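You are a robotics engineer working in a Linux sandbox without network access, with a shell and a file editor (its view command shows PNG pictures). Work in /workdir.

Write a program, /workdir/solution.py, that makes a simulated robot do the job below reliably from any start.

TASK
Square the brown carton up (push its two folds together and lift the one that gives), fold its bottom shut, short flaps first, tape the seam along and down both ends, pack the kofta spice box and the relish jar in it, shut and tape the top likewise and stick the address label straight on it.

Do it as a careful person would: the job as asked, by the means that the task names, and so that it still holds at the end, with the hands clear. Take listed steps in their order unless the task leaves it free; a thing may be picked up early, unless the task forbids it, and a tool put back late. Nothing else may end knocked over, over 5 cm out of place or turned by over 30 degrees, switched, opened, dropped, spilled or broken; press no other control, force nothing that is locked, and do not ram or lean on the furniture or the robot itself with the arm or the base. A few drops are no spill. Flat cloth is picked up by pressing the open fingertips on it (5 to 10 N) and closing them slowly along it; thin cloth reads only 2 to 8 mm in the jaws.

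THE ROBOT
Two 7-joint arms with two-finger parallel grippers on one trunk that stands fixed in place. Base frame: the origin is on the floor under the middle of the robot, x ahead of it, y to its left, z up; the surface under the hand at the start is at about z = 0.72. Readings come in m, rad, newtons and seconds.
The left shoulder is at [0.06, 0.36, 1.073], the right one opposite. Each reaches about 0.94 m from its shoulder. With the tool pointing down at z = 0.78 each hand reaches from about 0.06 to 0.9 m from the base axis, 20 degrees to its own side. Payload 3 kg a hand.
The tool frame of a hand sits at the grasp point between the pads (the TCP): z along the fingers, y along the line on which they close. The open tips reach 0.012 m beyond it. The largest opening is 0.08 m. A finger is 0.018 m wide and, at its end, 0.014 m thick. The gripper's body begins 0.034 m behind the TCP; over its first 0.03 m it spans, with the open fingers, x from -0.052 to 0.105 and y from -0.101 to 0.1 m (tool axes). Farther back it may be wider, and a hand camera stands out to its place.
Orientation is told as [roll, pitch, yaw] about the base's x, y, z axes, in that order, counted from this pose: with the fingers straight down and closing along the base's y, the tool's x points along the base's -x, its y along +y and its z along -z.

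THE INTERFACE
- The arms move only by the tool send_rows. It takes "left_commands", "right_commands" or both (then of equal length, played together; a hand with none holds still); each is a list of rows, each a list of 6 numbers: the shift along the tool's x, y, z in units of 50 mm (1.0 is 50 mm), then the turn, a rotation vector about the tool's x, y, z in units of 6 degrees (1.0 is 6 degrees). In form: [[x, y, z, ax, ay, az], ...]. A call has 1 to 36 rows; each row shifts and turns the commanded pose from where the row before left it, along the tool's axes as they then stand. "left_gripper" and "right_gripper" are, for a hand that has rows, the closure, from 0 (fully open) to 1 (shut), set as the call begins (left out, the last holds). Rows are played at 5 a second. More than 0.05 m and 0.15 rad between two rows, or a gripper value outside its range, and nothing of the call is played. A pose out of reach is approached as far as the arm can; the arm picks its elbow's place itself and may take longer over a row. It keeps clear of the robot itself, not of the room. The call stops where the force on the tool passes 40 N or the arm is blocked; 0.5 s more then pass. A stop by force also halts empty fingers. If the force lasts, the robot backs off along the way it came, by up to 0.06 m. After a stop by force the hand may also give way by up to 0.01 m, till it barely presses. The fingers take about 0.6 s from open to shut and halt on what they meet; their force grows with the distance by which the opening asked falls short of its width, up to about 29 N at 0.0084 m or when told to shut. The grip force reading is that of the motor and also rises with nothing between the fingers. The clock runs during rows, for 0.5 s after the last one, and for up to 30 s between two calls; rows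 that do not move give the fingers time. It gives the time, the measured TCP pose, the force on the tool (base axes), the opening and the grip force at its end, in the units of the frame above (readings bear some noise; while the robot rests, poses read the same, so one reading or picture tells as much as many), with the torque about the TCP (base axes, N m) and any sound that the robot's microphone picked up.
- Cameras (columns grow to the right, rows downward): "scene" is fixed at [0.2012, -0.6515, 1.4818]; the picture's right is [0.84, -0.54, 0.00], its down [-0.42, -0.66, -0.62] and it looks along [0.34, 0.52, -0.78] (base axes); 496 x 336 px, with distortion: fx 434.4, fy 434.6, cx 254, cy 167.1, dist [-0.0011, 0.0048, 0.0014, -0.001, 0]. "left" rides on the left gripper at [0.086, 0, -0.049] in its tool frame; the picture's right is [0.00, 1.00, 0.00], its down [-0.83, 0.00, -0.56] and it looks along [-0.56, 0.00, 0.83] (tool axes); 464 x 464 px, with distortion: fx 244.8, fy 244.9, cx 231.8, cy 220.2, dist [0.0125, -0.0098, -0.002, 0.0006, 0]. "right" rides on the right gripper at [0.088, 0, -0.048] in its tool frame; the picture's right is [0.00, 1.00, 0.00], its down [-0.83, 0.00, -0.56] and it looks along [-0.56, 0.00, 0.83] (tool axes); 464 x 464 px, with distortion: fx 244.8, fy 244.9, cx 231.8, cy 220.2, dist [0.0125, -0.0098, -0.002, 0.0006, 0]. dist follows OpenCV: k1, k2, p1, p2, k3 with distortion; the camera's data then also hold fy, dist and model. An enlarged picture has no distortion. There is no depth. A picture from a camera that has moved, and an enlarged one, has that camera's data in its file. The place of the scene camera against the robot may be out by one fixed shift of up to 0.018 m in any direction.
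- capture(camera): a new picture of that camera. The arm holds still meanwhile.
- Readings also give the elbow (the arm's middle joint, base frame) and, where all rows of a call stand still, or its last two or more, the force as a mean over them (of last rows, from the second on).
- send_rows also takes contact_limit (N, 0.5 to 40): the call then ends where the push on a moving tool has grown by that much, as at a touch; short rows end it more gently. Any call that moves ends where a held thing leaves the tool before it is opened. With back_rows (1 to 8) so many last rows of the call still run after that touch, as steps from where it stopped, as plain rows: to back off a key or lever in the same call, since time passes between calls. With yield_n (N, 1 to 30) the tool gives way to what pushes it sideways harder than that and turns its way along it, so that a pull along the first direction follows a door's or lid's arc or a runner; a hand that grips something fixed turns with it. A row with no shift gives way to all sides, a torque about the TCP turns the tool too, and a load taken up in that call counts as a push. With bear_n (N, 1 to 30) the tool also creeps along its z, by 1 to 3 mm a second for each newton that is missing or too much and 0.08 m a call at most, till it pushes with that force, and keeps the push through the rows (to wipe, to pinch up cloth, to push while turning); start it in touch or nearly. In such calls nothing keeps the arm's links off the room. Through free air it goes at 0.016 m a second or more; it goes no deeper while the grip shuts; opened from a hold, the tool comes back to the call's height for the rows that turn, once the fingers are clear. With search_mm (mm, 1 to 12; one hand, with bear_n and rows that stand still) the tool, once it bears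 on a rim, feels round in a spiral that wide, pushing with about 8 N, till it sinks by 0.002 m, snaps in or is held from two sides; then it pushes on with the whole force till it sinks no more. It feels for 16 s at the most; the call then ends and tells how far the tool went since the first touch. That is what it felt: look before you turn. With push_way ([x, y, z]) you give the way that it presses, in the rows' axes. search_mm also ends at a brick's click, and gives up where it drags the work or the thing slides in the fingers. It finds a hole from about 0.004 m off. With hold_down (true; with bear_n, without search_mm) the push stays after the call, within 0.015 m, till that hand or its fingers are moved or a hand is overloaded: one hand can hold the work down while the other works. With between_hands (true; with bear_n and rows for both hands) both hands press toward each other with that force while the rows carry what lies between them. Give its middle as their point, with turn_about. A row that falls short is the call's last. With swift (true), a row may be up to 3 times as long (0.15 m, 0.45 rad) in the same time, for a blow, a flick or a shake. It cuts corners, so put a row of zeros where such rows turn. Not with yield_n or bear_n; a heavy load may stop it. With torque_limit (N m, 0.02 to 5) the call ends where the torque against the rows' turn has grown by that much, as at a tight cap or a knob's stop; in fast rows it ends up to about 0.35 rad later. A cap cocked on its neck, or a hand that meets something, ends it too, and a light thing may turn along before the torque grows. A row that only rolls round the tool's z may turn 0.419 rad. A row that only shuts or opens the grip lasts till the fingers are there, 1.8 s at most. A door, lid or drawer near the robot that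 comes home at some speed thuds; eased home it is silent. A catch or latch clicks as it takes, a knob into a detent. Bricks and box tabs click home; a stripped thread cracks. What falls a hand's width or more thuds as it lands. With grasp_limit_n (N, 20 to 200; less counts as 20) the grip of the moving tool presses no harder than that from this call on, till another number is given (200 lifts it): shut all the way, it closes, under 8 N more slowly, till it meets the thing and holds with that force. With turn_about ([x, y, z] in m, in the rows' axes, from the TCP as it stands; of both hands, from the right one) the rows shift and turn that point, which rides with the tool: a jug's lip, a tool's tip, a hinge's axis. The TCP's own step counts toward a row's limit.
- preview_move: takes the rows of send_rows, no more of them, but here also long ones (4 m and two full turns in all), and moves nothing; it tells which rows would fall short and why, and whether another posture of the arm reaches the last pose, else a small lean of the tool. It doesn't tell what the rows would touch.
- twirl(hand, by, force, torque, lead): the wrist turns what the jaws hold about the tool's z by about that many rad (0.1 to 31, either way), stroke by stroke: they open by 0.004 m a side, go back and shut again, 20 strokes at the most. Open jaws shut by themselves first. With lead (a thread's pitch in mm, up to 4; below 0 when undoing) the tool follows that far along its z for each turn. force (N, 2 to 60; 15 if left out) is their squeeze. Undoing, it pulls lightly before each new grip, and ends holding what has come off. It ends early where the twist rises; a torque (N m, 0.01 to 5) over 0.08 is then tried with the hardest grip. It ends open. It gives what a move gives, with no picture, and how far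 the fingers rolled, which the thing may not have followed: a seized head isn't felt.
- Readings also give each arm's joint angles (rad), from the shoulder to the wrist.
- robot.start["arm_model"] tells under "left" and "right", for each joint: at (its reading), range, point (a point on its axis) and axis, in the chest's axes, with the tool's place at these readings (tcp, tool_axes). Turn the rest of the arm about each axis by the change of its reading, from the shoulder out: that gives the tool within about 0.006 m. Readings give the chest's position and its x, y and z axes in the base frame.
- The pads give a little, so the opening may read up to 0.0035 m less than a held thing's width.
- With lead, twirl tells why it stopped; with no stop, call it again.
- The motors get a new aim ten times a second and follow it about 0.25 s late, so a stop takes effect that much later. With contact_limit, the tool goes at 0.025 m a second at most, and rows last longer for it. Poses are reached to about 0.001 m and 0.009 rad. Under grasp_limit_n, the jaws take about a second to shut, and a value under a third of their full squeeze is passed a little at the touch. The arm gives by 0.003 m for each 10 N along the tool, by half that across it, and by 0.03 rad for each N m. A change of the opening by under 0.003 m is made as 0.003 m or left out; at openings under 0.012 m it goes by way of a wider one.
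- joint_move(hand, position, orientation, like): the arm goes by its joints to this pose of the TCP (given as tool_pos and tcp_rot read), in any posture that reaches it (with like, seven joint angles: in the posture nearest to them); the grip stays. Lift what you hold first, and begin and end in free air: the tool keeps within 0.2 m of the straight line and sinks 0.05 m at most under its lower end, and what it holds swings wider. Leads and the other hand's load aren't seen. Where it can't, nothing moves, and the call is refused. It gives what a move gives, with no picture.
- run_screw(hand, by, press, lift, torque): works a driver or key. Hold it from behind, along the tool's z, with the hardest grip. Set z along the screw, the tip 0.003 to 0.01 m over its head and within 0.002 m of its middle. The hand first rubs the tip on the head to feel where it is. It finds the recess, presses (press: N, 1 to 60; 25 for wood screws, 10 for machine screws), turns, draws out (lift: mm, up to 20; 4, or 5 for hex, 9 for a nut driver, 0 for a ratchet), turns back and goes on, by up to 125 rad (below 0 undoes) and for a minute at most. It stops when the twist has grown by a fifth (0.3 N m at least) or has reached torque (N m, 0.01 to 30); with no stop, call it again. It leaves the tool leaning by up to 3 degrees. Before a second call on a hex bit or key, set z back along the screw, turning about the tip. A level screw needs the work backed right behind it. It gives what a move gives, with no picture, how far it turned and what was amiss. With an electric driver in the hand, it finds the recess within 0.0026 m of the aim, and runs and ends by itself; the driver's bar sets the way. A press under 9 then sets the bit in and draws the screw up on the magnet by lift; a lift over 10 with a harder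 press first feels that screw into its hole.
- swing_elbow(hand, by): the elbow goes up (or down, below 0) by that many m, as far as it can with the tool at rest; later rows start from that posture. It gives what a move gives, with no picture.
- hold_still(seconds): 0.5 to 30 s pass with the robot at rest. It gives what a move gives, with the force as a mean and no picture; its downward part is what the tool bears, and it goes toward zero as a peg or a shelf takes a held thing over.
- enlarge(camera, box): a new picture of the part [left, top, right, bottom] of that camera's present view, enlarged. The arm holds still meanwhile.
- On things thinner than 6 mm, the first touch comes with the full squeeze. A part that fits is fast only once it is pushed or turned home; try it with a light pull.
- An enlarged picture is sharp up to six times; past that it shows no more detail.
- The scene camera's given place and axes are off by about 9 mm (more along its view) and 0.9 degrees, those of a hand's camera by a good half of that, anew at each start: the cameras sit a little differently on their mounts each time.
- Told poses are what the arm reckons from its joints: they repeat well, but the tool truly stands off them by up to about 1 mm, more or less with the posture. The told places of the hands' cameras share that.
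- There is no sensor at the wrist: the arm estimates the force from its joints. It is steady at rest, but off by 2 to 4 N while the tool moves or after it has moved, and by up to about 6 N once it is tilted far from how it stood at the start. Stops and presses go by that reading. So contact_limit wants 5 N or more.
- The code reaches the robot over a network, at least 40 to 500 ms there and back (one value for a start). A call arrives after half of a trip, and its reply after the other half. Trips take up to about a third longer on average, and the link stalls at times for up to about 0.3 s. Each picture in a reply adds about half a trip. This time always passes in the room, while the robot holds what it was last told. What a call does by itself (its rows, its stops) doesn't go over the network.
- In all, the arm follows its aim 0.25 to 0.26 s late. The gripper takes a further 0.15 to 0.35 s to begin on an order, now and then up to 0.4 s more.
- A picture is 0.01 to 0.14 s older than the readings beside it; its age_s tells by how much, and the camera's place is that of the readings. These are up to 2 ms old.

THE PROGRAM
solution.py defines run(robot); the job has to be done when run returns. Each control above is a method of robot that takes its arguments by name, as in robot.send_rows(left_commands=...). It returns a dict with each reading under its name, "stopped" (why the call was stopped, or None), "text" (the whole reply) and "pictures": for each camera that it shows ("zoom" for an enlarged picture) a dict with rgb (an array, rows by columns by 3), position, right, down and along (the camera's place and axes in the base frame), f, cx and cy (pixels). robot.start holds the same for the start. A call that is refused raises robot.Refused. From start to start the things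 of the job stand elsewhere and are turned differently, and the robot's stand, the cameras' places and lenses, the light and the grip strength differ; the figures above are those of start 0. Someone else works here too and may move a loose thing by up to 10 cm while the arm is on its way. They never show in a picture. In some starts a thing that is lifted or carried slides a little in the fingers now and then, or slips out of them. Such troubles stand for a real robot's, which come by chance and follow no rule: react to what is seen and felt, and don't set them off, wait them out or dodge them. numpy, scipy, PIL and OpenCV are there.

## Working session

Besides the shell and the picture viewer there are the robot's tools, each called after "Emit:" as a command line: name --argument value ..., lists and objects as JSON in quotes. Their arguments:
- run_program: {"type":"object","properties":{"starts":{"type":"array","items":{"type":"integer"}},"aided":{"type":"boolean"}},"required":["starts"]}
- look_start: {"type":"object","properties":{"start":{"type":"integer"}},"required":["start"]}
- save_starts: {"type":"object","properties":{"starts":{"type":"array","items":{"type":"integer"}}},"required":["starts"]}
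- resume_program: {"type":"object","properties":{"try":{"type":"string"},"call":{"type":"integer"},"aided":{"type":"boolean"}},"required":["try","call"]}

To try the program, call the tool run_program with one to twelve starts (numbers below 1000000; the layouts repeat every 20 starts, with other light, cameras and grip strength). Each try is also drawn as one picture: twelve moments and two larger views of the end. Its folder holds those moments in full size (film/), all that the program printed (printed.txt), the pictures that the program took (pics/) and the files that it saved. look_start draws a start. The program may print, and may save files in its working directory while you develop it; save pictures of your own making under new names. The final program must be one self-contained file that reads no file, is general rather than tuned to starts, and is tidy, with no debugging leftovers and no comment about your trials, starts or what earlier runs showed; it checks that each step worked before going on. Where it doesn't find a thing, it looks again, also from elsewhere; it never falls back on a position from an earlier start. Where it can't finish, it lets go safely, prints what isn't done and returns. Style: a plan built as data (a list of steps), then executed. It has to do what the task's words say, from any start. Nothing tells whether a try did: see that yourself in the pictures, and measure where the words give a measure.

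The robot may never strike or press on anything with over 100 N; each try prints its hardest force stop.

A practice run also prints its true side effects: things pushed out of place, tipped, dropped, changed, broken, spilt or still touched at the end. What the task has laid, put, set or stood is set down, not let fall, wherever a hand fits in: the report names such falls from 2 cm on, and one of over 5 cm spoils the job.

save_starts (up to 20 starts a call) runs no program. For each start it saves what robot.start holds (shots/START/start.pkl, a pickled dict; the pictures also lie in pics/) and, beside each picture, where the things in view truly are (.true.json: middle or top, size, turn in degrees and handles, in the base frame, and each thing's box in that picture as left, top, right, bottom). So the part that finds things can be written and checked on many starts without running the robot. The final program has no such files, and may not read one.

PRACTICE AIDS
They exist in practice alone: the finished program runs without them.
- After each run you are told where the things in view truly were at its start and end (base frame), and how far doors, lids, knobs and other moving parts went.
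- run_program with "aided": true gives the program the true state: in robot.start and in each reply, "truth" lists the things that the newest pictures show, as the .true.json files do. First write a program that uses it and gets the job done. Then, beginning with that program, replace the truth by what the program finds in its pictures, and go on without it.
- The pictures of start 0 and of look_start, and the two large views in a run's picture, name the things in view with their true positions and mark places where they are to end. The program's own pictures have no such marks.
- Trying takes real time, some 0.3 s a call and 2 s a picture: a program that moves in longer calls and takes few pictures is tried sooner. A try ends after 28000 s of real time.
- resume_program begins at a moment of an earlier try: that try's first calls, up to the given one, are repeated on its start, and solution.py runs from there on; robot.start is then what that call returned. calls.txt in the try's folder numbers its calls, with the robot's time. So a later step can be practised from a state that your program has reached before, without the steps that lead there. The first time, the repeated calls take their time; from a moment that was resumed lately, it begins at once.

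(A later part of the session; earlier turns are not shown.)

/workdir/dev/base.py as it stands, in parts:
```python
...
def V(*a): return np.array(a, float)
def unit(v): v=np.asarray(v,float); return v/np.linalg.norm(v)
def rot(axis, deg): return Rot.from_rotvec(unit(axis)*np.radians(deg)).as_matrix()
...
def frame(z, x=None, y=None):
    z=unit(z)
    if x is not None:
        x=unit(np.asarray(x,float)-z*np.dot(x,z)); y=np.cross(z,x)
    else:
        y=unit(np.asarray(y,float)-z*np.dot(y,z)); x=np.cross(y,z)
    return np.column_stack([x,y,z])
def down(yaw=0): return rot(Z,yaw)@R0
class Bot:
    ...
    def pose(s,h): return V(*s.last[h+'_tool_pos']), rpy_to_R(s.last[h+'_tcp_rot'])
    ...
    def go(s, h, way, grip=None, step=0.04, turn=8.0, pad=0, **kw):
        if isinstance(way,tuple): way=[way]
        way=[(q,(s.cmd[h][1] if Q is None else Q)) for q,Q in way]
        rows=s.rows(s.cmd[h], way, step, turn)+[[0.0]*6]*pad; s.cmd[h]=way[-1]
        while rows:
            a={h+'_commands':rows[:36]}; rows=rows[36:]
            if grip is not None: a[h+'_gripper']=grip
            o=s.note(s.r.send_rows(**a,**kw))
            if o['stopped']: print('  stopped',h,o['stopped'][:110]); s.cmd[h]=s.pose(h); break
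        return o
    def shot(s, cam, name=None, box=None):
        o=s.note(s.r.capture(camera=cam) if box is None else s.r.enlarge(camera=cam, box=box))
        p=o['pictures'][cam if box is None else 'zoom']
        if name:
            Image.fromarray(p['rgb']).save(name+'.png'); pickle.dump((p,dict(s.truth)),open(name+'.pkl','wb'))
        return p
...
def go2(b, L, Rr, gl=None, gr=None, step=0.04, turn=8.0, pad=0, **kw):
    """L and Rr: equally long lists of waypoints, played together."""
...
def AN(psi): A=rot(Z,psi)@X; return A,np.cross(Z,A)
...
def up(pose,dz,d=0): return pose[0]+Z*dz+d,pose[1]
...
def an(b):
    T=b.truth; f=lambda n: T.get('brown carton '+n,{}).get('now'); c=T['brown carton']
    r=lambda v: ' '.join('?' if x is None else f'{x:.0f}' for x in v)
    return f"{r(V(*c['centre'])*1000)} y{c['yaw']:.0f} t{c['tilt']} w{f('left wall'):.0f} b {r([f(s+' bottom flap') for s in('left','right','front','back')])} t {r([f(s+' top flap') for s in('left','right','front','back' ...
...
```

```bash
cd /workdir; tail -3 runs/050_start21/calls.txt; tail -4 runs/050_start21/printed.txt | cut -c1-250; cd dev; cat > ext.py <<'E'
def lean_hand(out,tilt,eta=0):
    return rot(np.cross(Z,out),tilt)@frame(-Z,x=rot(Z,eta)@out)
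def tip_on(P,n,R,half=V(0.009,0.014)):
    l=R.T@(-n); return P-R@V(*(half*np.clip(l[:2]*8,-1,1)),0.012),R
def on_flap(h,out,th,r,R,side=1,gap=0.0):
    """fingertip on the outer (side=1) or inner (-1) face of a flap folded in by th"""
    t=np.radians(th); e=-np.sin(t)*out+np.cos(t)*Z; n=side*(np.cos(t)*out+np.sin(t)*Z)
    return tip_on(h+e*r+n*(0.002+gap),n,R)
def split(R,h):
    z=R[:,2]; ax=np.cross(-Z,z); s=np.linalg.norm(ax); rv=ax/s*np.arctan2(s,-z[2]) if s>1e-9 else V(0,0,0)
    x=(Rot.from_rotvec(-rv).as_matrix()@R)[:,0]; yaw=np.degrees(np.arctan2(-x[1],-x[0])); lo=-242 if h=='left' else -118
    return (yaw-lo)%360+lo,rv
def glide(h,a,c,n=None):
    (y0,r0),(y1,r1)=split(a[1],h),split(c[1],h); n=n or int(abs(y1-y0)//40)+1
    return [(a[0]+(c[0]-a[0])*t,Rot.from_rotvec(r0+(r1-r0)*t).as_matrix()@down(y0+(y1-y0)*t)) for t in np.arange(1,n+1)/n]
def fly(b,h,pose,then=(),**kw):
    kw.setdefault('step',0.048); kw.setdefault('turn',8.4)
    return b.go(h,glide(h,b.cmd[h],pose)+list(then),**kw)
def fly2(b,l,r,tl=(),tr=(),**kw):
    kw.setdefault('step',0.048); kw.setdefault('turn',8.4)
    return go2(b,glide('left',b.cmd['left'],l,6)+list(tl),glide('right',b.cmd['right'],r,6)+list(tr),**kw)
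LO=V(-2.86,-1.73,-2.86,0.105,-2.86,-0.576,-3.648); HI=V(2.86,1.73,2.86,3.037,2.86,3.124,2.077)
def mg(b):
    s=''
    for h in ('left','right'):
        q=V(*b.last[h+'_joint angles']); lo,hi=np.array(b.r.start['arm_model'][h]['range']).T if 'arm_model' in b.r.start else (LO,HI)
        m=np.minimum(q-lo,hi-q); s+=f' {h[0]}:{m.min():.2f}j{m.argmin()+1}'
    return s
def cpose(b,psi):
    """centre, A, N of the standing carton, A nearest to the heading psi"""
    T=b.truth; g=T['brown carton']
    P=[V(*T['brown carton '+n+' bottom flap']['pivot']) for n in ('left','right','front','back')]
    C=(P[0]+P[1])/2; A=unit((P[1]-P[0])*V(1,1,0)); A=A*np.sign(A@AN(psi)[0])
    return C,A,np.cross(Z,A)
def sqz(P,N,th,beta,cam,over):
    out=-N; u=rot(N,th)@Z; be=np.radians(beta)
    z=-out*np.cos(be)-u*np.sin(be); x=cam*(u*np.cos(be)-out*np.sin(be)); R=frame(z,x=x)
    s=np.sign(beta) if beta else 1
    return P+out*(0.0785-over)+u*s*0.009-R@V(cam*s*0.009,0,0.012),R
E
cat > e34.py <<'E'
def run(robot):
    b=Bot(robot); b.shot('scene'); b.shot('left')
    b.gun=(V(-0.1715,-0.033,-0.002),np.diag([-1.,1,-1]))
    print(an(b),b.pose('left')[0],b.pose('right')[0])
    p,R=b.cmd['left']; fly(b,'left',(V(0.5,0.15,1.08),down(-75)))
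    q=V(0.56,-0.62,0.746); fly(b,'right',(q+Z*0.25,down(0)),[(q+Z*0.03,None)]); b.go('right',(q,None),step=0.01,pad=1)
    b.go('right',(q,None),grip=0.3,pad=3); b.go('right',(q+Z*0.3,None)); b.shot('right'); b.shot('scene'); print(b.truth['red tape gun'])
    for n in ('left','right','front','back'): print(b.truth['brown carton '+n+' bottom flap'])
    C,A,N=cpose(b,0); print(C,A)
    P0=V(C[0],C[1],0.82); psi0=np.degrees(np.arctan2(A[1],A[0])); P1=V(0.52,-0.18,0.72+0.078+0.002); psi1=25
    def poses(P,psi,th,over):
        A,N=AN(psi)
        return tip_on(P+N*(0.0785-over),N,rot(N,15)@lean_hand(N,45)),sqz(P,N,th,np.interp(th,[0,60,120,180],[45,15,-15,-33]),-1,over)
    l,r=poses(P0,psi0,0,-0.02)
    fly2(b,up(l,0.2,N*0.02),up(r,0.2,-N*0.02),[l],[r],gl=1,gr=0.25,pad=1); print('pre',an(b),mg(b))
    for ov in (0,0.003,0.005):
        go2(b,*poses(P0,psi0,0,ov),step=0.005,pad=2); print(ov,an(b))
    def at(th):
        t=np.radians(th); f=th/180; P=P0*(1-f)+P1*f
        P[2]=0.72+0.015+0.1135*abs(np.sin(t))+(0.1 if th<90 else 0.078)*abs(np.cos(t))
        return poses(P,psi0*(1-f)+psi1*f,th,0.005)
    go2(b,*at(0),step=0.008,pad=1); print('up',an(b))
    for t0 in range(0,180,45):
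        ws=[at(t) for t in np.linspace(t0,t0+45,10)[1:]]
        o=go2(b,[w[0] for w in ws],[w[1] for w in ws],step=0.012,turn=6); b.shot('scene'); print(t0+45,an(b),mg(b))
        if o['stopped']: return
    go2(b,*poses(P1,psi1,180,0.005),step=0.004,pad=1); print('down',an(b))
    l,r=poses(P1,psi1,180,-0.02); go2(b,l,r,step=0.006); A,N=AN(psi1)
    go2(b,up(l,0.2,N*0.03),up(r,0.2,-N*0.03)); b.shot('scene'); b.shot('left'); print('free',an(b),mg(b))
E
cat base.py ext.py e34.py > ../solution.py
```

```text
184 302.9 s send_rows
185 306.3 s send_rows
186 306.6 s capture
60 ro 448 -150 819 | c 600 -232 846 | flaps 90 90 | F -16 -1 4 T [ 0.3  0.2 -0.6] w 0.0221 []
 gun in tool [-30.4  16.7  -3.8] [63.2  1.6 -2. ] pivot -1.1 -1.0 89 0.0221
off ro 429 -152 937 | c 600 -232 846 | flaps 90 90 | F -6 0 -9 T [ 0.3  0.5 -0.6] w 0.0243 ['heard: snap']
 ro 527 -452 995 | c 599 -231 846 | flaps 90 90 | F -3 1 -4 T [ 0.1  0.  -0.5] w 0.0218 []
```

Emit:
resume_program --try "050_start21" --call 186 --aided true

```text
start 21: the program crashed; ended at 323 s after 9 calls; force stops 3, the hardest at 48 N; side effects: none; picture: runs/053_start21/film.png
truly, at the start (base frame, m): brown carton middle [0.55, -0.175, 0.722], turned -90.0 degrees; kofta spice box middle [0.508, 0.16, 0.74], turned 68.0 degrees; brown carton inside top [0.505, -0.175, 0.798], turned -90.0 degrees; relish jar middle [0.414, 0.169, 0.752], turned 52.0 degrees; address label middle [0.645, 0.08, 0.795], turned -90.0 degrees; brown carton back bottom flap middle [0.461, -0.325, 0.731], turned to 0.0 degrees (shut 90.0, open 0.0); brown carton back wall middle [0.55, -0.325, 0.731], turned to 178.0 degrees (shut 90.0, open 0.0); label feeder middle [0.671, 0.08, 0.757], turned -90.0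 degrees; brown carton front bottom flap middle [0.461, -0.175, 0.722], turned to 0.0 degrees (shut 90.0, open 0.0); brown carton left bottom flap middle [0.465, -0.14, 0.728], turned to 0.0 degrees (shut 90.0, open 0.0); brown carton left wall middle [0.55, -0.14, 0.728], turned to 2.0 degrees (shut 90.0, open 0.0); brown carton back top flap middle [0.639, -0.325, 0.731], turned to 0.0 degrees (shut 90.0, open 0.0); brown carton front top flap middle [0.639, -0.175, 0.722], turned to 0.0 degrees (shut 90.0, open 0.0); brown carton left top flap middle [0.635, -0.14, 0.728], turned to 0.0 degrees (shut 90.0, open 0.0); red tape gun middle [0.514, -0.606, 0.749], turned 10.0 degrees
truly, at the end (base frame, m): brown carton middle [0.599, -0.231, 0.846], turned 4.0 degrees; kofta spice box middle [0.508, 0.16, 0.74], turned 68.0 degrees; brown carton inside top [0.594, -0.155, 0.891], turned 4.0 degrees; relish jar middle [0.414, 0.169, 0.752], turned 52.0 degrees; address label middle [0.645, 0.08, 0.795], turned -90.0 degrees; red tape gun middle [0.629, -0.619, 0.749], turned -33.0 degrees; brown carton back bottom flap middle [0.598, -0.116, 0.897], turned to 89.9 degrees (shut 90.0, open 0.0); brown carton back wall middle [0.596, -0.078, 0.846], turned to 92.6 degrees (shut 90.0, open 0.0); brown carton left bottom flap middle [0.524, -0.161, 0.893], turned to 89.7 degrees (shut 90.0, open 0.0); label feeder middle [0.671, 0.08, 0.757], turned -90.0 degrees; brown carton left wall middle [0.486, -0.161, 0.846], turned to 87.4 degrees (shut 90.0, open 0.0); brown carton front bottom flap middle [0.597, -0.193, 0.897], turned to 89.9 degrees (shut 90.0, open 0.0); brown carton back top flap middle [0.596, -0.078, 0.758], turned to 0.6 degrees (shut 90.0, open 0.0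); brown carton left top flap middle [0.486, -0.161, 0.762], turned to 0.0 degrees (shut 90.0, open 0.0)
truly, parts that move: brown carton back bottom flap turns from 90 (shut) to 0 (open) degrees: 0 at the start, 0 to 89.9 on the way, 89.9 at the end; brown carton back wall turns from 90 (shut) to 0 (open) degrees: 178 at the start, 92.6 to 178 on the way, 92.6 at the end; brown carton front bottom flap turns from 90 (shut) to 0 (open) degrees: 0 at the start, 0 to 90 on the way, 89.9 at the end; brown carton left bottom flap turns from 90 (shut) to 0 (open) degrees: 0 at the start, 0 to 89.7 on the way, 89.7 at the end; brown carton left wall turns from 90 (shut) to 0 (open) degrees: 2 at the start, 2 to 87.4 on the way, 87.4 at the end; brown carton back top flap turns from 90 (shut) to 0 (open) degrees: 0 at the start, 0 to 1.9 on the way, 0.6 at the end; brown carton front top flap turns from 90 (shut) to 0 (open) degrees: 0 at the start, 0 to 1.1 on the way, 0.3 at the end; brown carton left top flap turns from 90 (shut) to 0 (open) degrees: 0 at the start, 0 to 0 on the way, 0 at the end
599 -231 846 y4 t90 w87 b 90 ? 90 90 t 0 ? 0 1 FL 0 0 -0 FR -2 0 -3 [ 0.4237 -0.1359  0.9732] [ 0.4742 -0.4505  1.1612]
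  stopped right stopped in row 26 (right hand): the force on the tool passed its limit at 40 N (the readings are from after th
  stopped right stopped in row 10 (right hand): the force on the tool passed its limit at 48 N (the readings are from after th
  stopped right stopped in row 2 (right hand): the force on the tool passed its limit at 48 N (the readings are from after the
{'name': 'red tape gun', 'centre': [0.629, -0.619, 0.749], 'size': [0.307, 0.125, 0.058], 'yaw': -33.0, 'tilt': 0, 'foot_top_z': [0.72, 0.778], 'handles': [[0.541, -0.582, 0.749]]}
{'name': 'brown carton left bottom flap', 'centre': [0.524, -0.161, 0.893], 'handles': [[0.553, -0.136, 0.894]], 'moves': 'turns', 'axis': [-0.02, 1.0, 0.0], 'pivot': [0.486, -0.161, 0.893], 'now': 89.7, 'shut_open': [90.0, 0.0]}
Traceback (most recent call last):
  File "solution.py", line 269, in run
    for n in ('left','right','front','back'): print(b.truth['brown carton '+n+' bottom flap'])
                                                    ~~~~~~~^^^^^^^^^^^^^^^^^^^^^^^^^^^^^^^^^^
KeyError: 'brown carton right bottom flap'
```

View /workdir/runs/053_start21/film.png

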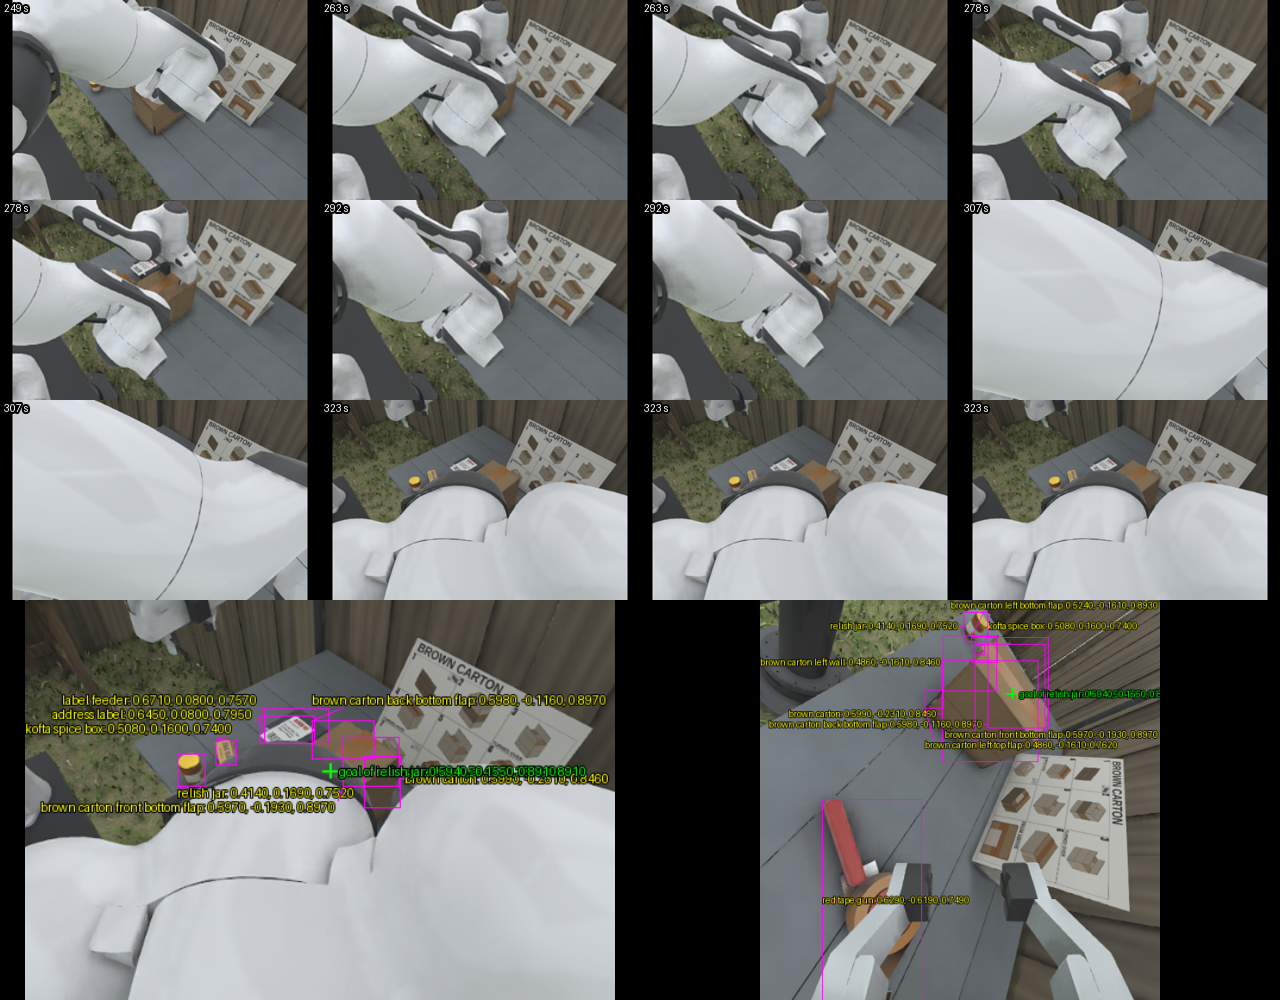

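```bash
cd /workdir/dev; python - <<'E'
s=open('base.py').read()
s=s.replace("        way=[(q,(s.cmd[h][1] if Q is None else Q)) for q,Q in way]\n","        way=list(way); Q0=s.cmd[h][1]\n        for i,(q,Q) in enumerate(way): Q0=Q0 if Q is None else Q; way[i]=(q,Q0)\n")
open('base.py','w').write(s)
s=open('ext.py').read()
i=s.index('def cpose'); j=s.index('def sqz')
s=s[:i]+'''def cpose(b,psi):
    """centre, A, N of the standing carton, A nearest to the heading psi"""
    T=b.truth; g=T['brown carton']; A,N=AN(g['yaw']); w=np.radians(T['brown carton left wall']['now']); c=V(*g['centre'])
    n=N if c[2]>0.81 else -N
    C=c+n*0.0018+0.075*(A*np.cos(w)+n*np.sin(w)); A=A*np.sign(A@AN(psi)[0])
    return C,A,np.cross(Z,A)
'''+s[j:]
open('ext.py','w').write(s)
s=open('e34.py').read()
s=s.replace("    for n in ('left','right','front','back'): print(b.truth['brown carton '+n+' bottom flap'])\n","").replace("; print(b.truth['red tape gun'])","").replace("q=V(0.56,-0.62,0.746); fly(b,'right',(q+Z*0.25,down(0))","q=V(0.4875,-0.628,0.746); fly(b,'right',(q+Z*0.25,down(10))")
open('e34.py','w').write(s)
E
cat base.py ext.py e34.py > ../solution.py
```

```text
(no output)
```

Emit:
resume_program --try "050_start21" --call 186 --aided true

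```text
start 21: the program ran to its end; ended at 339 s after 18 calls; force stops 1, the hardest at 42 N; side effects: kit carton is still touched; kit carton back is still touched; picture: runs/054_start21/film.png
truly, at the start (base frame, m): brown carton middle [0.55, -0.175, 0.722], turned -90.0 degrees; kofta spice box middle [0.508, 0.16, 0.74], turned 68.0 degrees; brown carton inside top [0.505, -0.175, 0.798], turned -90.0 degrees; relish jar middle [0.414, 0.169, 0.752], turned 52.0 degrees; address label middle [0.645, 0.08, 0.795], turned -90.0 degrees; brown carton back bottom flap middle [0.461, -0.325, 0.731], turned to 0.0 degrees (shut 90.0, open 0.0); brown carton back wall middle [0.55, -0.325, 0.731], turned to 178.0 degrees (shut 90.0, open 0.0); label feeder middle [0.671, 0.08, 0.757], turned -90.0 degrees; brown carton front bottom flap middle [0.461, -0.175, 0.722], turned to 0.0 degrees (shut 90.0, open 0.0); brown carton left bottom flap middle [0.465, -0.14, 0.728], turned to 0.0 degrees (shut 90.0, open 0.0); brown carton left wall middle [0.55, -0.14, 0.728], turned to 2.0 degrees (shut 90.0, open 0.0); brown carton back top flap middle [0.639, -0.325, 0.731], turned to 0.0 degrees (shut 90.0, open 0.0); brown carton front top flap middle [0.639, -0.175, 0.722], turned to 0.0 degrees (shut 90.0, open 0.0); brown carton left top flap middle [0.635, -0.14, 0.728], turned to 0.0 degrees (shut 90.0, open 0.0); red tape gun middle [0.514, -0.606, 0.749], turned 10.0 degrees
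truly, at the end (base frame, m): brown carton middle [0.601, -0.236, 0.846], turned 15.0 degrees; brown carton inside top [0.581, -0.162, 0.891], turned 15.0 degrees; relish jar middle [0.414, 0.169, 0.752], turned 52.0 degrees; address label middle [0.645, 0.08, 0.795], turned -90.0 degrees; brown carton back wall middle [0.567, -0.086, 0.846], turned to 92.6 degrees (shut 90.0, open 0.0); brown carton front bottom flap middle [0.591, -0.199, 0.897], turned to 89.9 degrees (shut 90.0, open 0.0); brown carton back bottom flap middle [0.577, -0.123, 0.897], turned to 89.9 degrees (shut 90.0, open 0.0); brown carton back top flap middle [0.567, -0.086, 0.758], turned to 0.5 degrees (shut 90.0, open 0.0); brown carton front top flap middle [0.602, -0.236, 0.758], turned to -0.6 degrees (shut 90.0, open 0.0); brown carton left bottom flap middle [0.514, -0.182, 0.893], turned to 89.7 degrees (shut 90.0, open 0.0); brown carton left wall middle [0.476, -0.19, 0.846], turned to 87.4 degrees (shut 90.0, open 0.0); brown carton left top flap middle [0.476, -0.19, 0.762], turned to 0.0 degrees (shut 90.0, open 0.0); label feeder middle [0.671, 0.08, 0.757], turned -90.0 degrees; leaflet middle [0.899, -0.25, 0.853], turned -90.0 degrees; red tape gun middle [0.516, -0.607, 0.749], turned 10.0 degrees
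truly, parts that move: brown carton back bottom flap turns from 90 (shut) to 0 (open) degrees: 0 at the start, 0 to 89.9 on the way, 89.9 at the end; brown carton back wall turns from 90 (shut) to 0 (open) degrees: 178 at the start, 92.6 to 178 on the way, 92.6 at the end; brown carton front bottom flap turns from 90 (shut) to 0 (open) degrees: 0 at the start, 0 to 89.9 on the way, 89.9 at the end; brown carton left bottom flap turns from 90 (shut) to 0 (open) degrees: 0 at the start, 0 to 89.7 on the way, 89.7 at the end; brown carton left wall turns from 90 (shut) to 0 (open) degrees: 2 at the start, 2 to 87.4 on the way, 87.4 at the end; brown carton back top flap turns from 90 (shut) to 0 (open) degrees: 0 at the start, 0 to 0.6 on the way, 0.5 at the end; brown carton front top flap turns from 90 (shut) to 0 (open) degrees: 0 at the start, -0.7 to 0.3 on the way, -0.6 at the end; brown carton left top flap turns from 90 (shut) to 0 (open) degrees: 0 at the start, 0 to 0 on the way, 0 at the end
599 -231 846 y4 t90 w87 b 90 ? 90 90 t 0 ? 0 1 FL 0 0 -0 FR -2 0 -3 [ 0.4237 -0.1359  0.9732] [ 0.4742 -0.4505  1.1612]
[ 0.597  -0.1542  0.846 ] [0.9976 0.0698 0.    ]
pre 599 -231 846 y4 t90 w87 b 90 ? 90 90 t 0 ? 0 1 FL -4 2 -3 FR -2 0 -0  l:1.03j2 r:0.95j4
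0 599 -231 846 y4 t90 w87 b 90 ? 90 90 t 0 ? 0 1 FL -4 2 -2 FR -2 -0 -1
0.003 600 -232 846 y4 t90 w87 b 90 ? 90 90 t 0 ? 0 1 FL -5 6 -1 FR -0 -2 0
0.005 600 -232 846 y4 t90 w87 b 90 ? 90 90 t 0 ? 0 1 FL -7 10 -1 FR 0 -5 1
up 600 -232 846 y4 t90 w87 b 90 ? 90 90 t 0 ? 0 1 FL -4 10 -2 FR -2 -4 -4
45 611 -235 846 y15 t90 w87 b 90 ? 90 90 t 0 ? 0 0 FL -5 7 -3 FR -0 -5 0  l:1.11j4 r:1.03j2
  stopped2 stopped in row 9 (right hand): the force on the tool passed its limit at 42 N (the readings are from after the
90 601 -236 846 y15 t90 w87 b 90 ? 90 90 t 0 ? -1 0 FL -2 3 -2 FR -2 1 0  l:1.05j4 r:0.91j2
```

```bash
cd /workdir; tail -19 runs/054_start21/calls.txt | tr '\n' ';'; cd dev; cat > e35.py <<'E'
def run(robot):
    b=Bot(robot); b.shot('scene'); b.shot('left'); b.shot('right')
    for name,tau,g in (('45',45,1),('80',80,1),('90',90,1),('90open',90,0.25)):
        C,A,N=cpose(b,0); P=V(C[0],C[1],0.85)
        def poses(dz,over): return [tip_on(P+Z*dz+o*(0.0785-over),o,lean_hand(o,tau) if tau<60 else lean_hand(o,tau)@rot(Z,180)) for o in (N,-N)]
        l,r=poses(0,-0.02)
        fly2(b,up(l,0.12,N*0.02),up(r,0.12,-N*0.02),[l],[r],gl=g,gr=g,pad=2); print(name,'pre',an(b),mg(b))
        go2(b,*poses(0,0.009),step=0.006,pad=2); print('  sq',an(b))
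        go2(b,*poses(-0.015,0.009),step=0.004,pad=2); print('  dn',an(b))
        go2(b,*poses(0.02,0.009),step=0.006,pad=2); b.shot('scene'); b.shot('left','v'+name); print('  up',an(b))
        go2(b,*poses(-0.015,0.009),step=0.006,pad=1)
        l,r=poses(0,-0.02); go2(b,[l,up(l,0.12,N*0.02)],[r,up(r,0.12,-N*0.02)]); b.shot('scene'); b.shot('left')
E
cat base.py ext.py e35.py > ../solution.py
```

```text
186 306.6 s capture;187 307.0 s capture;188 307.4 s capture;189 310.3 s send_rows;190 314.9 s send_rows;191 316.5 s send_rows;192 318.6 s send_rows;193 321.0 s send_rows;194 321.3 s capture;195 321.7 s capture;196 326.2 s send_rows;197 328.2 s send_rows;198 329.5 s send_rows;199 330.9 s send_rows;200 332.3 s send_rows;201 334.8 s send_rows;202 335.1 s capture;203 338.1 s send_rows;204 338.4 s capture;
```

Emit:
resume_program --try "054_start21" --call 195 --aided true

```text
start 21: the program ran to its end; ended at 389 s after 43 calls; force stops 1, the hardest at 40 N; side effects: none; picture: runs/055_start21/film.png
truly, at the start (base frame, m): brown carton middle [0.55, -0.175, 0.722], turned -90.0 degrees; kofta spice box middle [0.508, 0.16, 0.74], turned 68.0 degrees; brown carton inside top [0.505, -0.175, 0.798], turned -90.0 degrees; relish jar middle [0.414, 0.169, 0.752], turned 52.0 degrees; address label middle [0.645, 0.08, 0.795], turned -90.0 degrees; brown carton back bottom flap middle [0.461, -0.325, 0.731], turned to 0.0 degrees (shut 90.0, open 0.0); brown carton back wall middle [0.55, -0.325, 0.731], turned to 178.0 degrees (shut 90.0, open 0.0); label feeder middle [0.671, 0.08, 0.757], turned -90.0 degrees; brown carton front bottom flap middle [0.461, -0.175, 0.722], turned to 0.0 degrees (shut 90.0, open 0.0); brown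 carton left bottom flap middle [0.465, -0.14, 0.728], turned to 0.0 degrees (shut 90.0, open 0.0); brown carton left wall middle [0.55, -0.14, 0.728], turned to 2.0 degrees (shut 90.0, open 0.0); brown carton back top flap middle [0.639, -0.325, 0.731], turned to 0.0 degrees (shut 90.0, open 0.0); brown carton front top flap middle [0.639, -0.175, 0.722], turned to 0.0 degrees (shut 90.0, open 0.0); brown carton left top flap middle [0.635, -0.14, 0.728], turned to 0.0 degrees (shut 90.0, open 0.0); red tape gun middle [0.514, -0.606, 0.749], turned 10.0 degrees
truly, at the end (base frame, m): brown carton middle [0.597, -0.234, 0.846], turned 4.0 degrees; kofta spice box middle [0.508, 0.16, 0.74], turned 68.0 degrees; brown carton inside top [0.592, -0.157, 0.891], turned 4.0 degrees; relish jar middle [0.414, 0.169, 0.752], turned 52.0 degrees; address label middle [0.645, 0.08, 0.795], turned -90.0 degrees; brown carton front bottom flap middle [0.595, -0.195, 0.897], turned to 89.8 degrees (shut 90.0, open 0.0); brown carton back bottom flap middle [0.596, -0.118, 0.897], turned to 89.6 degrees (shut 90.0, open 0.0); brown carton back wall middle [0.594, -0.08, 0.846], turned to 92.6 degrees (shut 90.0, open 0.0); brown carton left bottom flap middle [0.522, -0.163, 0.893], turned to 89.7 degrees (shut 90.0, open 0.0); brown carton right bottom flap middle [0.669, -0.15, 0.893], turned to 89.7 degrees (shut 90.0, open 0.0); brown carton left wall middle [0.484, -0.164, 0.846], turned to 87.4 degrees (shut 90.0, open 0.0); brown carton right wall middle [0.707, -0.149, 0.846], turned to 87.4 degrees (shut 90.0, open 0.0); brown carton front top flap middle [0.597, -0.234, 0.758], turned to -0.6 degrees (shut 90.0, open 0.0); brown carton back top flap middle [0.594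, -0.08, 0.758], turned to 0.6 degrees (shut 90.0, open 0.0); label feeder middle [0.671, 0.08, 0.757], turned -90.0 degrees; leaflet middle [0.899, -0.25, 0.853], turned -90.0 degrees
truly, parts that move: brown carton back bottom flap turns from 90 (shut) to 0 (open) degrees: 0 at the start, 0 to 89.9 on the way, 89.6 at the end; brown carton back wall turns from 90 (shut) to 0 (open) degrees: 178 at the start, 92.6 to 178 on the way, 92.6 at the end; brown carton front bottom flap turns from 90 (shut) to 0 (open) degrees: 0 at the start, 0 to 89.9 on the way, 89.8 at the end; brown carton left bottom flap turns from 90 (shut) to 0 (open) degrees: 0 at the start, 0 to 89.7 on the way, 89.7 at the end; brown carton left wall turns from 90 (shut) to 0 (open) degrees: 2 at the start, 2 to 87.4 on the way, 87.4 at the end; brown carton back top flap turns from 90 (shut) to 0 (open) degrees: 0 at the start, 0 to 1.3 on the way, 0.6 at the end; brown carton front top flap turns from 90 (shut) to 0 (open) degrees: 0 at the start, -0.6 to 0.8 on the way, -0.6 at the end; brown carton left top flap turns from 90 (shut) to 0 (open) degrees: 0 at the start, 0 to 0 on the way, 0 at the end
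45 pre 599 -231 846 y4 t90 w87 b 90 ? 90 90 t 0 -0 0 1 FL -3 2 -3 FR -0 1 -0  l:1.11j4 r:0.93j4
  sq 599 -232 846 y4 t90 w87 b 90 ? 90 90 t 0 -0 0 1 FL -3 17 -3 FR 0 -13 -0
  dn 599 -232 846 y4 t90 w87 b 90 ? 90 90 t 0 -0 0 1 FL -4 17 -3 FR -1 -13 0
  up 599 -232 846 y4 t90 w87 b 90 ? 90 90 t 0 -0 0 1 FL -5 16 -4 FR -1 -15 -1
80 pre 600 -231 846 y4 t90 w87 b 90 ? 90 90 t 0 -0 0 1 FL -4 4 -1 FR -2 2 1  l:0.88j5 r:1.00j2
  sq 600 -232 846 y3 t90 w87 b 90 ? 90 90 t 0 -0 0 0 FL -7 18 1 FR -2 -14 -1
  dn 600 -232 846 y3 t90 w87 b 90 ? 90 90 t 0 -0 0 0 FL -6 18 6 FR -1 -14 12
  up 599 -231 877 y3 t90 w87 b 90 ? 90 90 t 0 -0 0 0 FL -6 18 -3 FR -1 -15 -1
90 pre 599 -232 846 y4 t90 w87 b 90 90 90 90 t 0 -0 0 1 FL -5 4 -1 FR -2 2 2  l:0.81j5 r:0.92j2
  sq 600 -233 846 y3 t90 w87 b 90 90 90 90 t 0 -0 1 0 FL -8 23 0 FR 0 -15 0
  dn 600 -234 846 y3 t90 w87 b 90 90 90 90 t 0 -0 0 0 FL -7 22 10 FR -1 -17 14
  up 599 -233 875 y3 t90 w87 b 90 90 90 90 t 0 -0 0 0 FL -6 19 -0 FR -1 -16 -2
90open pre 598 -233 846 y4 t90 w87 b 90 90 90 90 t 0 -0 0 1 FL -4 4 -2 FR -2 2 1  l:0.81j5 r:0.92j2
  sq 600 -235 846 y4 t90 w87 b 90 90 90 90 t 0 -0 0 0 FL -9 22 1 FR -1 -18 0
  stopped2 stopped in row 4 (left hand): the force on the tool passed its limit at 40 N (the readings are from after the 
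  dn 600 -235 846 y4 t90 w87 b 90 90 90 90 t 0 -0 -0 0 FL -6 8 -0 FR -2 -1 1
  up 598 -233 868 y3 t91 w87 b 90 90 90 90 t 0 -0 -0 0 FL -6 21 -2 FR -1 -15 -3
```

```bash
cd /workdir/dev
cat > e36.py <<'E'
def run(robot):
    b=Bot(robot); b.shot('scene'); b.shot('left'); b.shot('right')
    C,A,N=cpose(b,0); P=V(C[0],C[1],0.85)
    for name,tau,side in (('70',70,0),('63',63,0),('55',55,0),('x15',90,15)):
        def poses(dz,over): return [tip_on(P+Z*dz+o*(0.0785-over),o,rot(Z,side*s)@lean_hand(o,tau)@rot(Z,180)) for o,s in ((N,1),(-N,-1))]
        l,r=poses(0,-0.015)
        if name=='70': fly2(b,up(l,0.12,N*0.02),up(r,0.12,-N*0.02),[l],[r],gl=1,gr=1,pad=2)
        else: go2(b,l,r,pad=1)
        go2(b,*poses(0,0.008),step=0.006,pad=1)
        go2(b,*poses(-0.008,0.008),step=0.004,pad=2); print(name,'dn',an(b),mg(b))
        go2(b,*poses(0,0.008),step=0.004); go2(b,l,r)
    go2(b,up(l,0.2,N*0.03),up(r,0.2,-N*0.03)); b.shot('scene'); b.shot('left')
    C,A,N=cpose(b,0); P0=V(C[0],C[1],0.83); psi0=np.degrees(np.arctan2(A[1],A[0])); P1=V(0.52,-0.18,0.72+0.07); psi1=25
    def poses(P,psi,th,over):
        A,N=AN(psi); u=rot(N,th)@Z; be=np.radians(np.interp(th,[0,60,120,180],[15,5,-5,-15])); res=[]
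        for o in (N,-N):
            R=frame(-o*np.cos(be)-u*np.sin(be),x=-u); s=np.sign(be)
            res.append((P+o*(0.0785-over)+u*s*0.009-R@V(-s*0.009,0,0.012),R))
        return res
    l,r=poses(P0,psi0,0,-0.02)
    fly2(b,up(l,0.2,N*0.02),up(r,0.2,-N*0.02),[l],[r],gl=0.4,gr=0.4,pad=1); print('pre',an(b),mg(b))
    go2(b,*poses(P0,psi0,0,0.005),step=0.005,pad=2); print('sq',an(b))
    def at(th):
        t=np.radians(th); f=th/180; P=P0*(1-f)+P1*f
        P[2]=0.72+0.012+0.1135*abs(np.sin(t))+(0.11 if th<90 else 0.07)*abs(np.cos(t))
        return poses(P,psi0*(1-f)+psi1*f,th,0.005)
    go2(b,*at(0),step=0.008,pad=1); b.shot('scene'); print('up',an(b))
    for t0 in range(0,180,45):
        ws=[at(t) for t in np.linspace(t0,t0+45,10)[1:]]
        o=go2(b,[w[0] for w in ws],[w[1] for w in ws],step=0.012,turn=6); b.shot('scene'); print(t0+45,an(b),mg(b))
        if o['stopped']: return
    go2(b,*poses(P1,psi1,180,0.005),step=0.004,pad=1); print('down',an(b))
    l,r=poses(P1,psi1,180,-0.02); go2(b,l,r,step=0.006); A,N=AN(psi1)
    go2(b,up(l,0.2,N*0.03),up(r,0.2,-N*0.03)); b.shot('scene'); b.shot('left'); print('free',an(b),mg(b))
E
cat base.py ext.py e36.py > ../solution.py
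```

```text
(no output)
```

Emit:
resume_program --try "054_start21" --call 195 --aided true

```text
start 21: the program ran to its end; ended at 372 s after 32 calls; force stops 4, the hardest at 48 N; side effects: kit label is still touched; picture: runs/056_start21/film.png
truly, at the start (base frame, m): brown carton middle [0.55, -0.175, 0.722], turned -90.0 degrees; kofta spice box middle [0.508, 0.16, 0.74], turned 68.0 degrees; brown carton inside top [0.505, -0.175, 0.798], turned -90.0 degrees; relish jar middle [0.414, 0.169, 0.752], turned 52.0 degrees; address label middle [0.645, 0.08, 0.795], turned -90.0 degrees; brown carton back bottom flap middle [0.461, -0.325, 0.731], turned to 0.0 degrees (shut 90.0, open 0.0); brown carton back wall middle [0.55, -0.325, 0.731], turned to 178.0 degrees (shut 90.0, open 0.0); label feeder middle [0.671, 0.08, 0.757], turned -90.0 degrees; brown carton front bottom flap middle [0.461, -0.175, 0.722], turned to 0.0 degrees (shut 90.0, open 0.0); brown carton left bottom flap middle [0.465, -0.14, 0.728], turned to 0.0 degrees (shut 90.0, open 0.0); brown carton left wall middle [0.55, -0.14, 0.728], turned to 2.0 degrees (shut 90.0, open 0.0); brown carton back top flap middle [0.639, -0.325, 0.731], turned to 0.0 degrees (shut 90.0, open 0.0); brown carton front top flap middle [0.639, -0.175, 0.722], turned to 0.0 degrees (shut 90.0, open 0.0); brown carton left top flap middle [0.635, -0.14, 0.728], turned to 0.0 degrees (shut 90.0, open 0.0); red tape gun middle [0.514, -0.606, 0.749], turned 10.0 degrees
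truly, at the end (base frame, m): brown carton middle [0.598, -0.228, 0.846], turned 4.0 degrees; brown carton inside top [0.592, -0.152, 0.891], turned 4.0 degrees; brown carton back wall middle [0.593, -0.075, 0.846], turned to 92.6 degrees (shut 90.0, open 0.0); brown carton back bottom flap middle [0.596, -0.113, 0.897], turned to 89.8 degrees (shut 90.0, open 0.0); brown carton front bottom flap middle [0.595, -0.19, 0.897], turned to 89.9 degrees (shut 90.0, open 0.0); brown carton front top flap middle [0.598, -0.228, 0.758], turned to 0.7 degrees (shut 90.0, open 0.0); brown carton back top flap middle [0.593, -0.075, 0.758], turned to 0.1 degrees (shut 90.0, open 0.0); brown carton right bottom flap middle [0.669, -0.144, 0.893], turned to 89.7 degrees (shut 90.0, open 0.0); brown carton left bottom flap middle [0.522, -0.159, 0.893], turned to 89.7 degrees (shut 90.0, open 0.0); brown carton left wall middle [0.484, -0.16, 0.846], turned to 87.4 degrees (shut 90.0, open 0.0); brown carton right wall middle [0.707, -0.143, 0.846], turned to 87.4 degrees (shut 90.0, open 0.0); leaflet middle [0.899, -0.25, 0.853], turned -90.0 degrees; red tape gun middle [0.516, -0.607, 0.749], turned 10.0 degrees
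truly, parts that move: brown carton back bottom flap turns from 90 (shut) to 0 (open) degrees: 0 at the start, 0 to 89.9 on the way, 89.8 at the end; brown carton back wall turns from 90 (shut) to 0 (open) degrees: 178 at the start, 92.6 to 178 on the way, 92.6 at the end; brown carton front bottom flap turns from 90 (shut) to 0 (open) degrees: 0 at the start, 0 to 89.9 on the way, 89.9 at the end; brown carton left bottom flap turns from 90 (shut) to 0 (open) degrees: 0 at the start, 0 to 89.7 on the way, 89.7 at the end; brown carton left wall turns from 90 (shut) to 0 (open) degrees: 2 at the start, 2 to 87.4 on the way, 87.4 at the end; brown carton back top flap turns from 90 (shut) to 0 (open) degrees: 0 at the start, -0.1 to 0.6 on the way, 0.1 at the end; brown carton front top flap turns from 90 (shut) to 0 (open) degrees: 0 at the start, 0 to 0.8 on the way, 0.7 at the end; brown carton left top flap turns from 90 (shut) to 0 (open) degrees: 0 at the start, 0 to 0 on the way, 0 at the end
70 dn 599 -232 846 y4 t90 w87 b 90 ? 90 90 t 0 -0 0 1 FL -4 14 -2 FR -1 -13 1  l:0.91j5 r:1.05j4
63 dn 600 -232 846 y4 t90 w87 b 90 ? 90 90 t 0 -0 0 1 FL -4 15 -3 FR -1 -11 0  l:0.98j5 r:1.01j4
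55 dn 599 -232 846 y4 t90 w87 b 90 ? 90 90 t 0 -0 0 1 FL -5 15 -1 FR 0 -11 1  l:1.06j2 r:0.98j4
x15 dn 600 -233 846 y4 t90 w87 b 90 ? 90 90 t 0 -0 1 0 FL -6 16 12 FR -0 -12 14  l:0.47j5 r:0.99j2
  stopped2 stopped in row 30 (left hand): the force on the tool passed its limit at 40 N (the readings are from after the
pre 598 -232 846 y4 t90 w87 b 90 90 90 90 t 0 -0 1 0 FL -2 4 0 FR -2 2 -1  l:0.90j5 r:1.06j4
  stopped2 stopped in row 8 (left hand): the force on the tool passed its limit at 44 N (the readings are from after the 
sq 598 -232 846 y4 t90 w87 b 90 90 90 90 t 0 -0 1 0 FL -4 2 -1 FR -2 3 0
  stopped2 stopped in row 4 (left hand): the force on the tool passed its limit at 44 N (the readings are from after the 
up 598 -232 846 y4 t90 w87 b 90 90 90 90 t 0 -0 1 0 FL -1 0 0 FR -1 1 -2
  stopped2 stopped in row 3 (left hand): the force on the tool passed its limit at 48 N (the readings are from after the 
45 598 -228 846 y4 t90 w87 b 90 90 90 90 t 0 -0 1 0 FL -4 1 3 FR -2 2 -1  l:0.94j5 r:1.06j2
```

```bash
cd /workdir/dev
cat > e37.py <<'E'
def squeeze(P,psi,rho,over):
    A,N=AN(psi); u=rot(N,rho)@Z; be=np.radians(7)
    return [tip_on(P+o*(0.0785-over),o,frame(-o*np.cos(be)-u*np.sin(be),x=u),V(0.009,0)) for o in (N,-N)]
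def quarter(b,P0,psi0,P1,psi1,corner):
    """corner: (along A, down) from the pivot to the edge that stays near the table"""
    go2(b,*squeeze(P0,psi0,-90,0.006),step=0.006,pad=1); print(' sq',an(b))
    def at(th):
        t=np.radians(th); f=th/90; P=P0*(1-f)+P1*f
        P[2]=0.72+0.01+corner[0]*np.sin(t)+corner[1]*np.cos(t)
        return squeeze(P,psi0*(1-f)+psi1*f,th-90,0.006)
    ws=[at(t) for t in np.linspace(0,90,16)]
    o=go2(b,[w[0] for w in ws],[w[1] for w in ws],step=0.012,turn=7); b.shot('scene'); print(' turned',an(b),mg(b))
    go2(b,*squeeze(P1,psi1,0,0.006),step=0.004,pad=1); print(' down',an(b))
    go2(b,*squeeze(P1,psi1,0,-0.015),step=0.01); b.shot('scene');print(' off',an(b),b.last['left_joint angles'],b.last['right_joint angles'])
def run(robot):
    b=Bot(robot); b.shot('scene'); b.shot('left'); b.shot('right')
    C,A,N=cpose(b,0); psi0=np.degrees(np.arctan2(A[1],A[0])); psi=25; A1,N1=AN(psi); W=V(0.52,-0.18,0)
    P0=V(C[0],C[1],0.85)-A*0.035
    l,r=squeeze(P0,psi0,-90,-0.015)
    fly2(b,up(l,0.2,N*0.02),up(r,0.2,-N*0.02),[l],[r],gl=0.4,gr=0.4,pad=1); print('pre',an(b),mg(b))
    P1=W+A1*0.04+Z*(0.72+0.1135+0.035)
    quarter(b,P0,psi0,P1,psi,(0.1485,0.13))
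    P2=P1-A1*0.038-Z*0.015
    go2(b,*squeeze(P2,psi,-90,-0.015),step=0.04,turn=8.4); print('re',mg(b))
    P3=W+A1*0.02+Z*(0.72+0.085)
    quarter(b,P2,psi,P3,psi,(0.085,0.1335))
    l,r=b.cmd['left'],b.cmd['right']
    go2(b,up(l,0.2,N1*0.03),up(r,0.2,-N1*0.03)); b.shot('scene'); print('free',an(b),mg(b))
    fly2(b,(W+N1*0.12+Z*1.03,lean_hand(N1,15)),(W-N1*0.12+Z*1.03,lean_hand(-N1,15)),gl=1,gr=1); b.shot('left','u1'); b.shot('right','u2'); print(an(b),mg(b),cpose(b,25))
E
cat base.py ext.py e37.py > ../solution.py
```

```text
(no output)
```

Emit:
resume_program --try "054_start21" --call 195 --aided true

```text
start 21: the program ran to its end; ended at 361 s after 22 calls; force stops 0; side effects: none; picture: runs/057_start21/film.png
truly, at the start (base frame, m): brown carton middle [0.55, -0.175, 0.722], turned -90.0 degrees; kofta spice box middle [0.508, 0.16, 0.74], turned 68.0 degrees; brown carton inside top [0.505, -0.175, 0.798], turned -90.0 degrees; relish jar middle [0.414, 0.169, 0.752], turned 52.0 degrees; address label middle [0.645, 0.08, 0.795], turned -90.0 degrees; brown carton back bottom flap middle [0.461, -0.325, 0.731], turned to 0.0 degrees (shut 90.0, open 0.0); brown carton back wall middle [0.55, -0.325, 0.731], turned to 178.0 degrees (shut 90.0, open 0.0); label feeder middle [0.671, 0.08, 0.757], turned -90.0 degrees; brown carton front bottom flap middle [0.461, -0.175, 0.722], turned to 0.0 degrees (shut 90.0, open 0.0); brown carton left bottom flap middle [0.465, -0.14, 0.728], turned to 0.0 degrees (shut 90.0, open 0.0); brown carton left wall middle [0.55, -0.14, 0.728], turned to 2.0 degrees (shut 90.0, open 0.0); brown carton back top flap middle [0.639, -0.325, 0.731], turned to 0.0 degrees (shut 90.0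, open 0.0); brown carton front top flap middle [0.639, -0.175, 0.722], turned to 0.0 degrees (shut 90.0, open 0.0); brown carton left top flap middle [0.635, -0.14, 0.728], turned to 0.0 degrees (shut 90.0, open 0.0); red tape gun middle [0.514, -0.606, 0.749], turned 10.0 degrees
truly, at the end (base frame, m): brown carton middle [0.554, -0.25, 0.772], turned -156.0 degrees; kofta spice box middle [0.508, 0.16, 0.74], turned 68.0 degrees; brown carton inside top [0.523, -0.18, 0.728], turned -156.0 degrees; relish jar middle [0.414, 0.169, 0.752], turned 52.0 degrees; address label middle [0.645, 0.08, 0.795], turned -90.0 degrees; brown carton front top flap middle [0.554, -0.25, 0.861], turned to 0.4 degrees (shut 90.0, open 0.0); brown carton back top flap middle [0.485, -0.113, 0.862], turned to 0.5 degrees (shut 90.0, open 0.0); brown carton left top flap middle [0.622, -0.135, 0.858], turned to 0.0 degrees (shut 90.0, open 0.0); brown carton right top flap middle [0.418, -0.228, 0.858], turned to 0.0 degrees (shut 90.0, open 0.0); brown carton back wall middle [0.485, -0.113, 0.773], turned to 92.5 degrees (shut 90.0, open 0.0); brown carton left wall middle [0.622, -0.135, 0.773], turned to 87.5 degrees (shut 90.0, open 0.0); brown carton right wall middle [0.418, -0.227, 0.773], turned to 87.5 degrees (shut 90.0, open 0.0); brown carton front bottom flap middle [0.539, -0.215, 0.722], turned to 89.9 degrees (shut 90.0, open 0.0); brown carton back bottom flap middle [0.501, -0.147, 0.722], turned to 89.9 degrees (shut 90.0, open 0.0); brown carton left bottom flap middle [0.587, -0.152, 0.726], turned to 89.7 degrees (shut 90.0, open 0.0); label feeder middle [0.671, 0.08, 0.757], turned -90.0 degrees
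truly, parts that move: brown carton back bottom flap turns from 90 (shut) to 0 (open) degrees: 0 at the start, 0 to 89.9 on the way, 89.9 at the end; brown carton back wall turns from 90 (shut) to 0 (open) degrees: 178 at the start, 92.5 to 178 on the way, 92.5 at the end; brown carton front bottom flap turns from 90 (shut) to 0 (open) degrees: 0 at the start, 0 to 89.9 on the way, 89.9 at the end; brown carton left bottom flap turns from 90 (shut) to 0 (open) degrees: 0 at the start, 0 to 89.7 on the way, 89.7 at the end; brown carton left wall turns from 90 (shut) to 0 (open) degrees: 2 at the start, 2 to 87.5 on the way, 87.5 at the end; brown carton back top flap turns from 90 (shut) to 0 (open) degrees: 0 at the start, 0 to 0.6 on the way, 0.5 at the end; brown carton front top flap turns from 90 (shut) to 0 (open) degrees: 0 at the start, 0 to 0.4 on the way, 0.4 at the end; brown carton left top flap turns from 90 (shut) to 0 (open) degrees: 0 at the start, 0 to 0 on the way, 0 at the end
pre 599 -231 846 y4 t90 w87 b 90 ? 90 90 t 0 -0 0 1 FL -4 3 -2 FR -3 2 -0  l:0.52j5 r:0.98j4
 sq 600 -232 846 y3 t90 w87 b 90 ? 90 90 t 0 -0 0 0 FL -6 16 1 FR -2 -11 -1
 turned 585 -236 845 y-106 t91 w87 b 90 ? 90 90 t 0 -0 0 0 FL -8 13 -2 FR 1 -9 0  l:0.25j5 r:0.91j2
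 down 586 -236 837 y115 t89 w87 b 90 ? 90 90 t 0 0 0 0 FL -9 12 5 FR 4 -11 3
 off 584 -234 833 y115 t87 w87 b 90 ? 90 90 t 0 0 0 0 FL -3 3 -1 FR -3 2 -1 [0.771, 0.525, -0.138, 2.279, 2.611, 1.178, 0.234] [-0.082, 0.866, -0.103, 1.621, 1.059, 1.869, 0.517]
re  l:-0.00j5 r:0.88j2
 sq 585 -234 835 y115 t88 w87 b 90 ? 90 90 t 0 0 0 0 FL -13 18 5 FR 5 -12 1
 turned 555 -250 780 y-156 t91 w88 b 90 ? 90 90 t 0 0 0 0 FL -10 14 -2 FR 3 -8 0  l:0.28j5 r:0.80j2
 down 554 -250 772 y-156 t90 w88 b 90 ? 90 90 t 0 0 0 0 FL -13 16 6 FR 2 -11 8
 off 554 -250 772 y-156 t90 w88 b 90 ? 90 90 t 0 0 0 0 FL -1 4 -2 FR -2 4 1 [0.428, 0.703, 0.209, 2.213, 2.574, 1.176, 0.012] [-0.099, 0.974, -0.094, 1.609, 1.031, 1.817, 0.435]
free 554 -250 772 y-156 t90 w88 b 90 ? 90 90 t 0 0 0 0 FL -3 3 -0 FR -2 3 0  l:0.33j5 r:1.13j2
554 -250 772 y-156 t90 w88 b 90 ? 90 90 t 0 0 0 0 FL -0 1 -0 FR 1 0 -2  l:0.88j4 r:0.87j4 (array([ 0.5198, -0.1812,  0.772 ]), array([ 0.9135,  0.4067, -0.    ]), array([-0.4067,  0.9135,  0.    ]))
```

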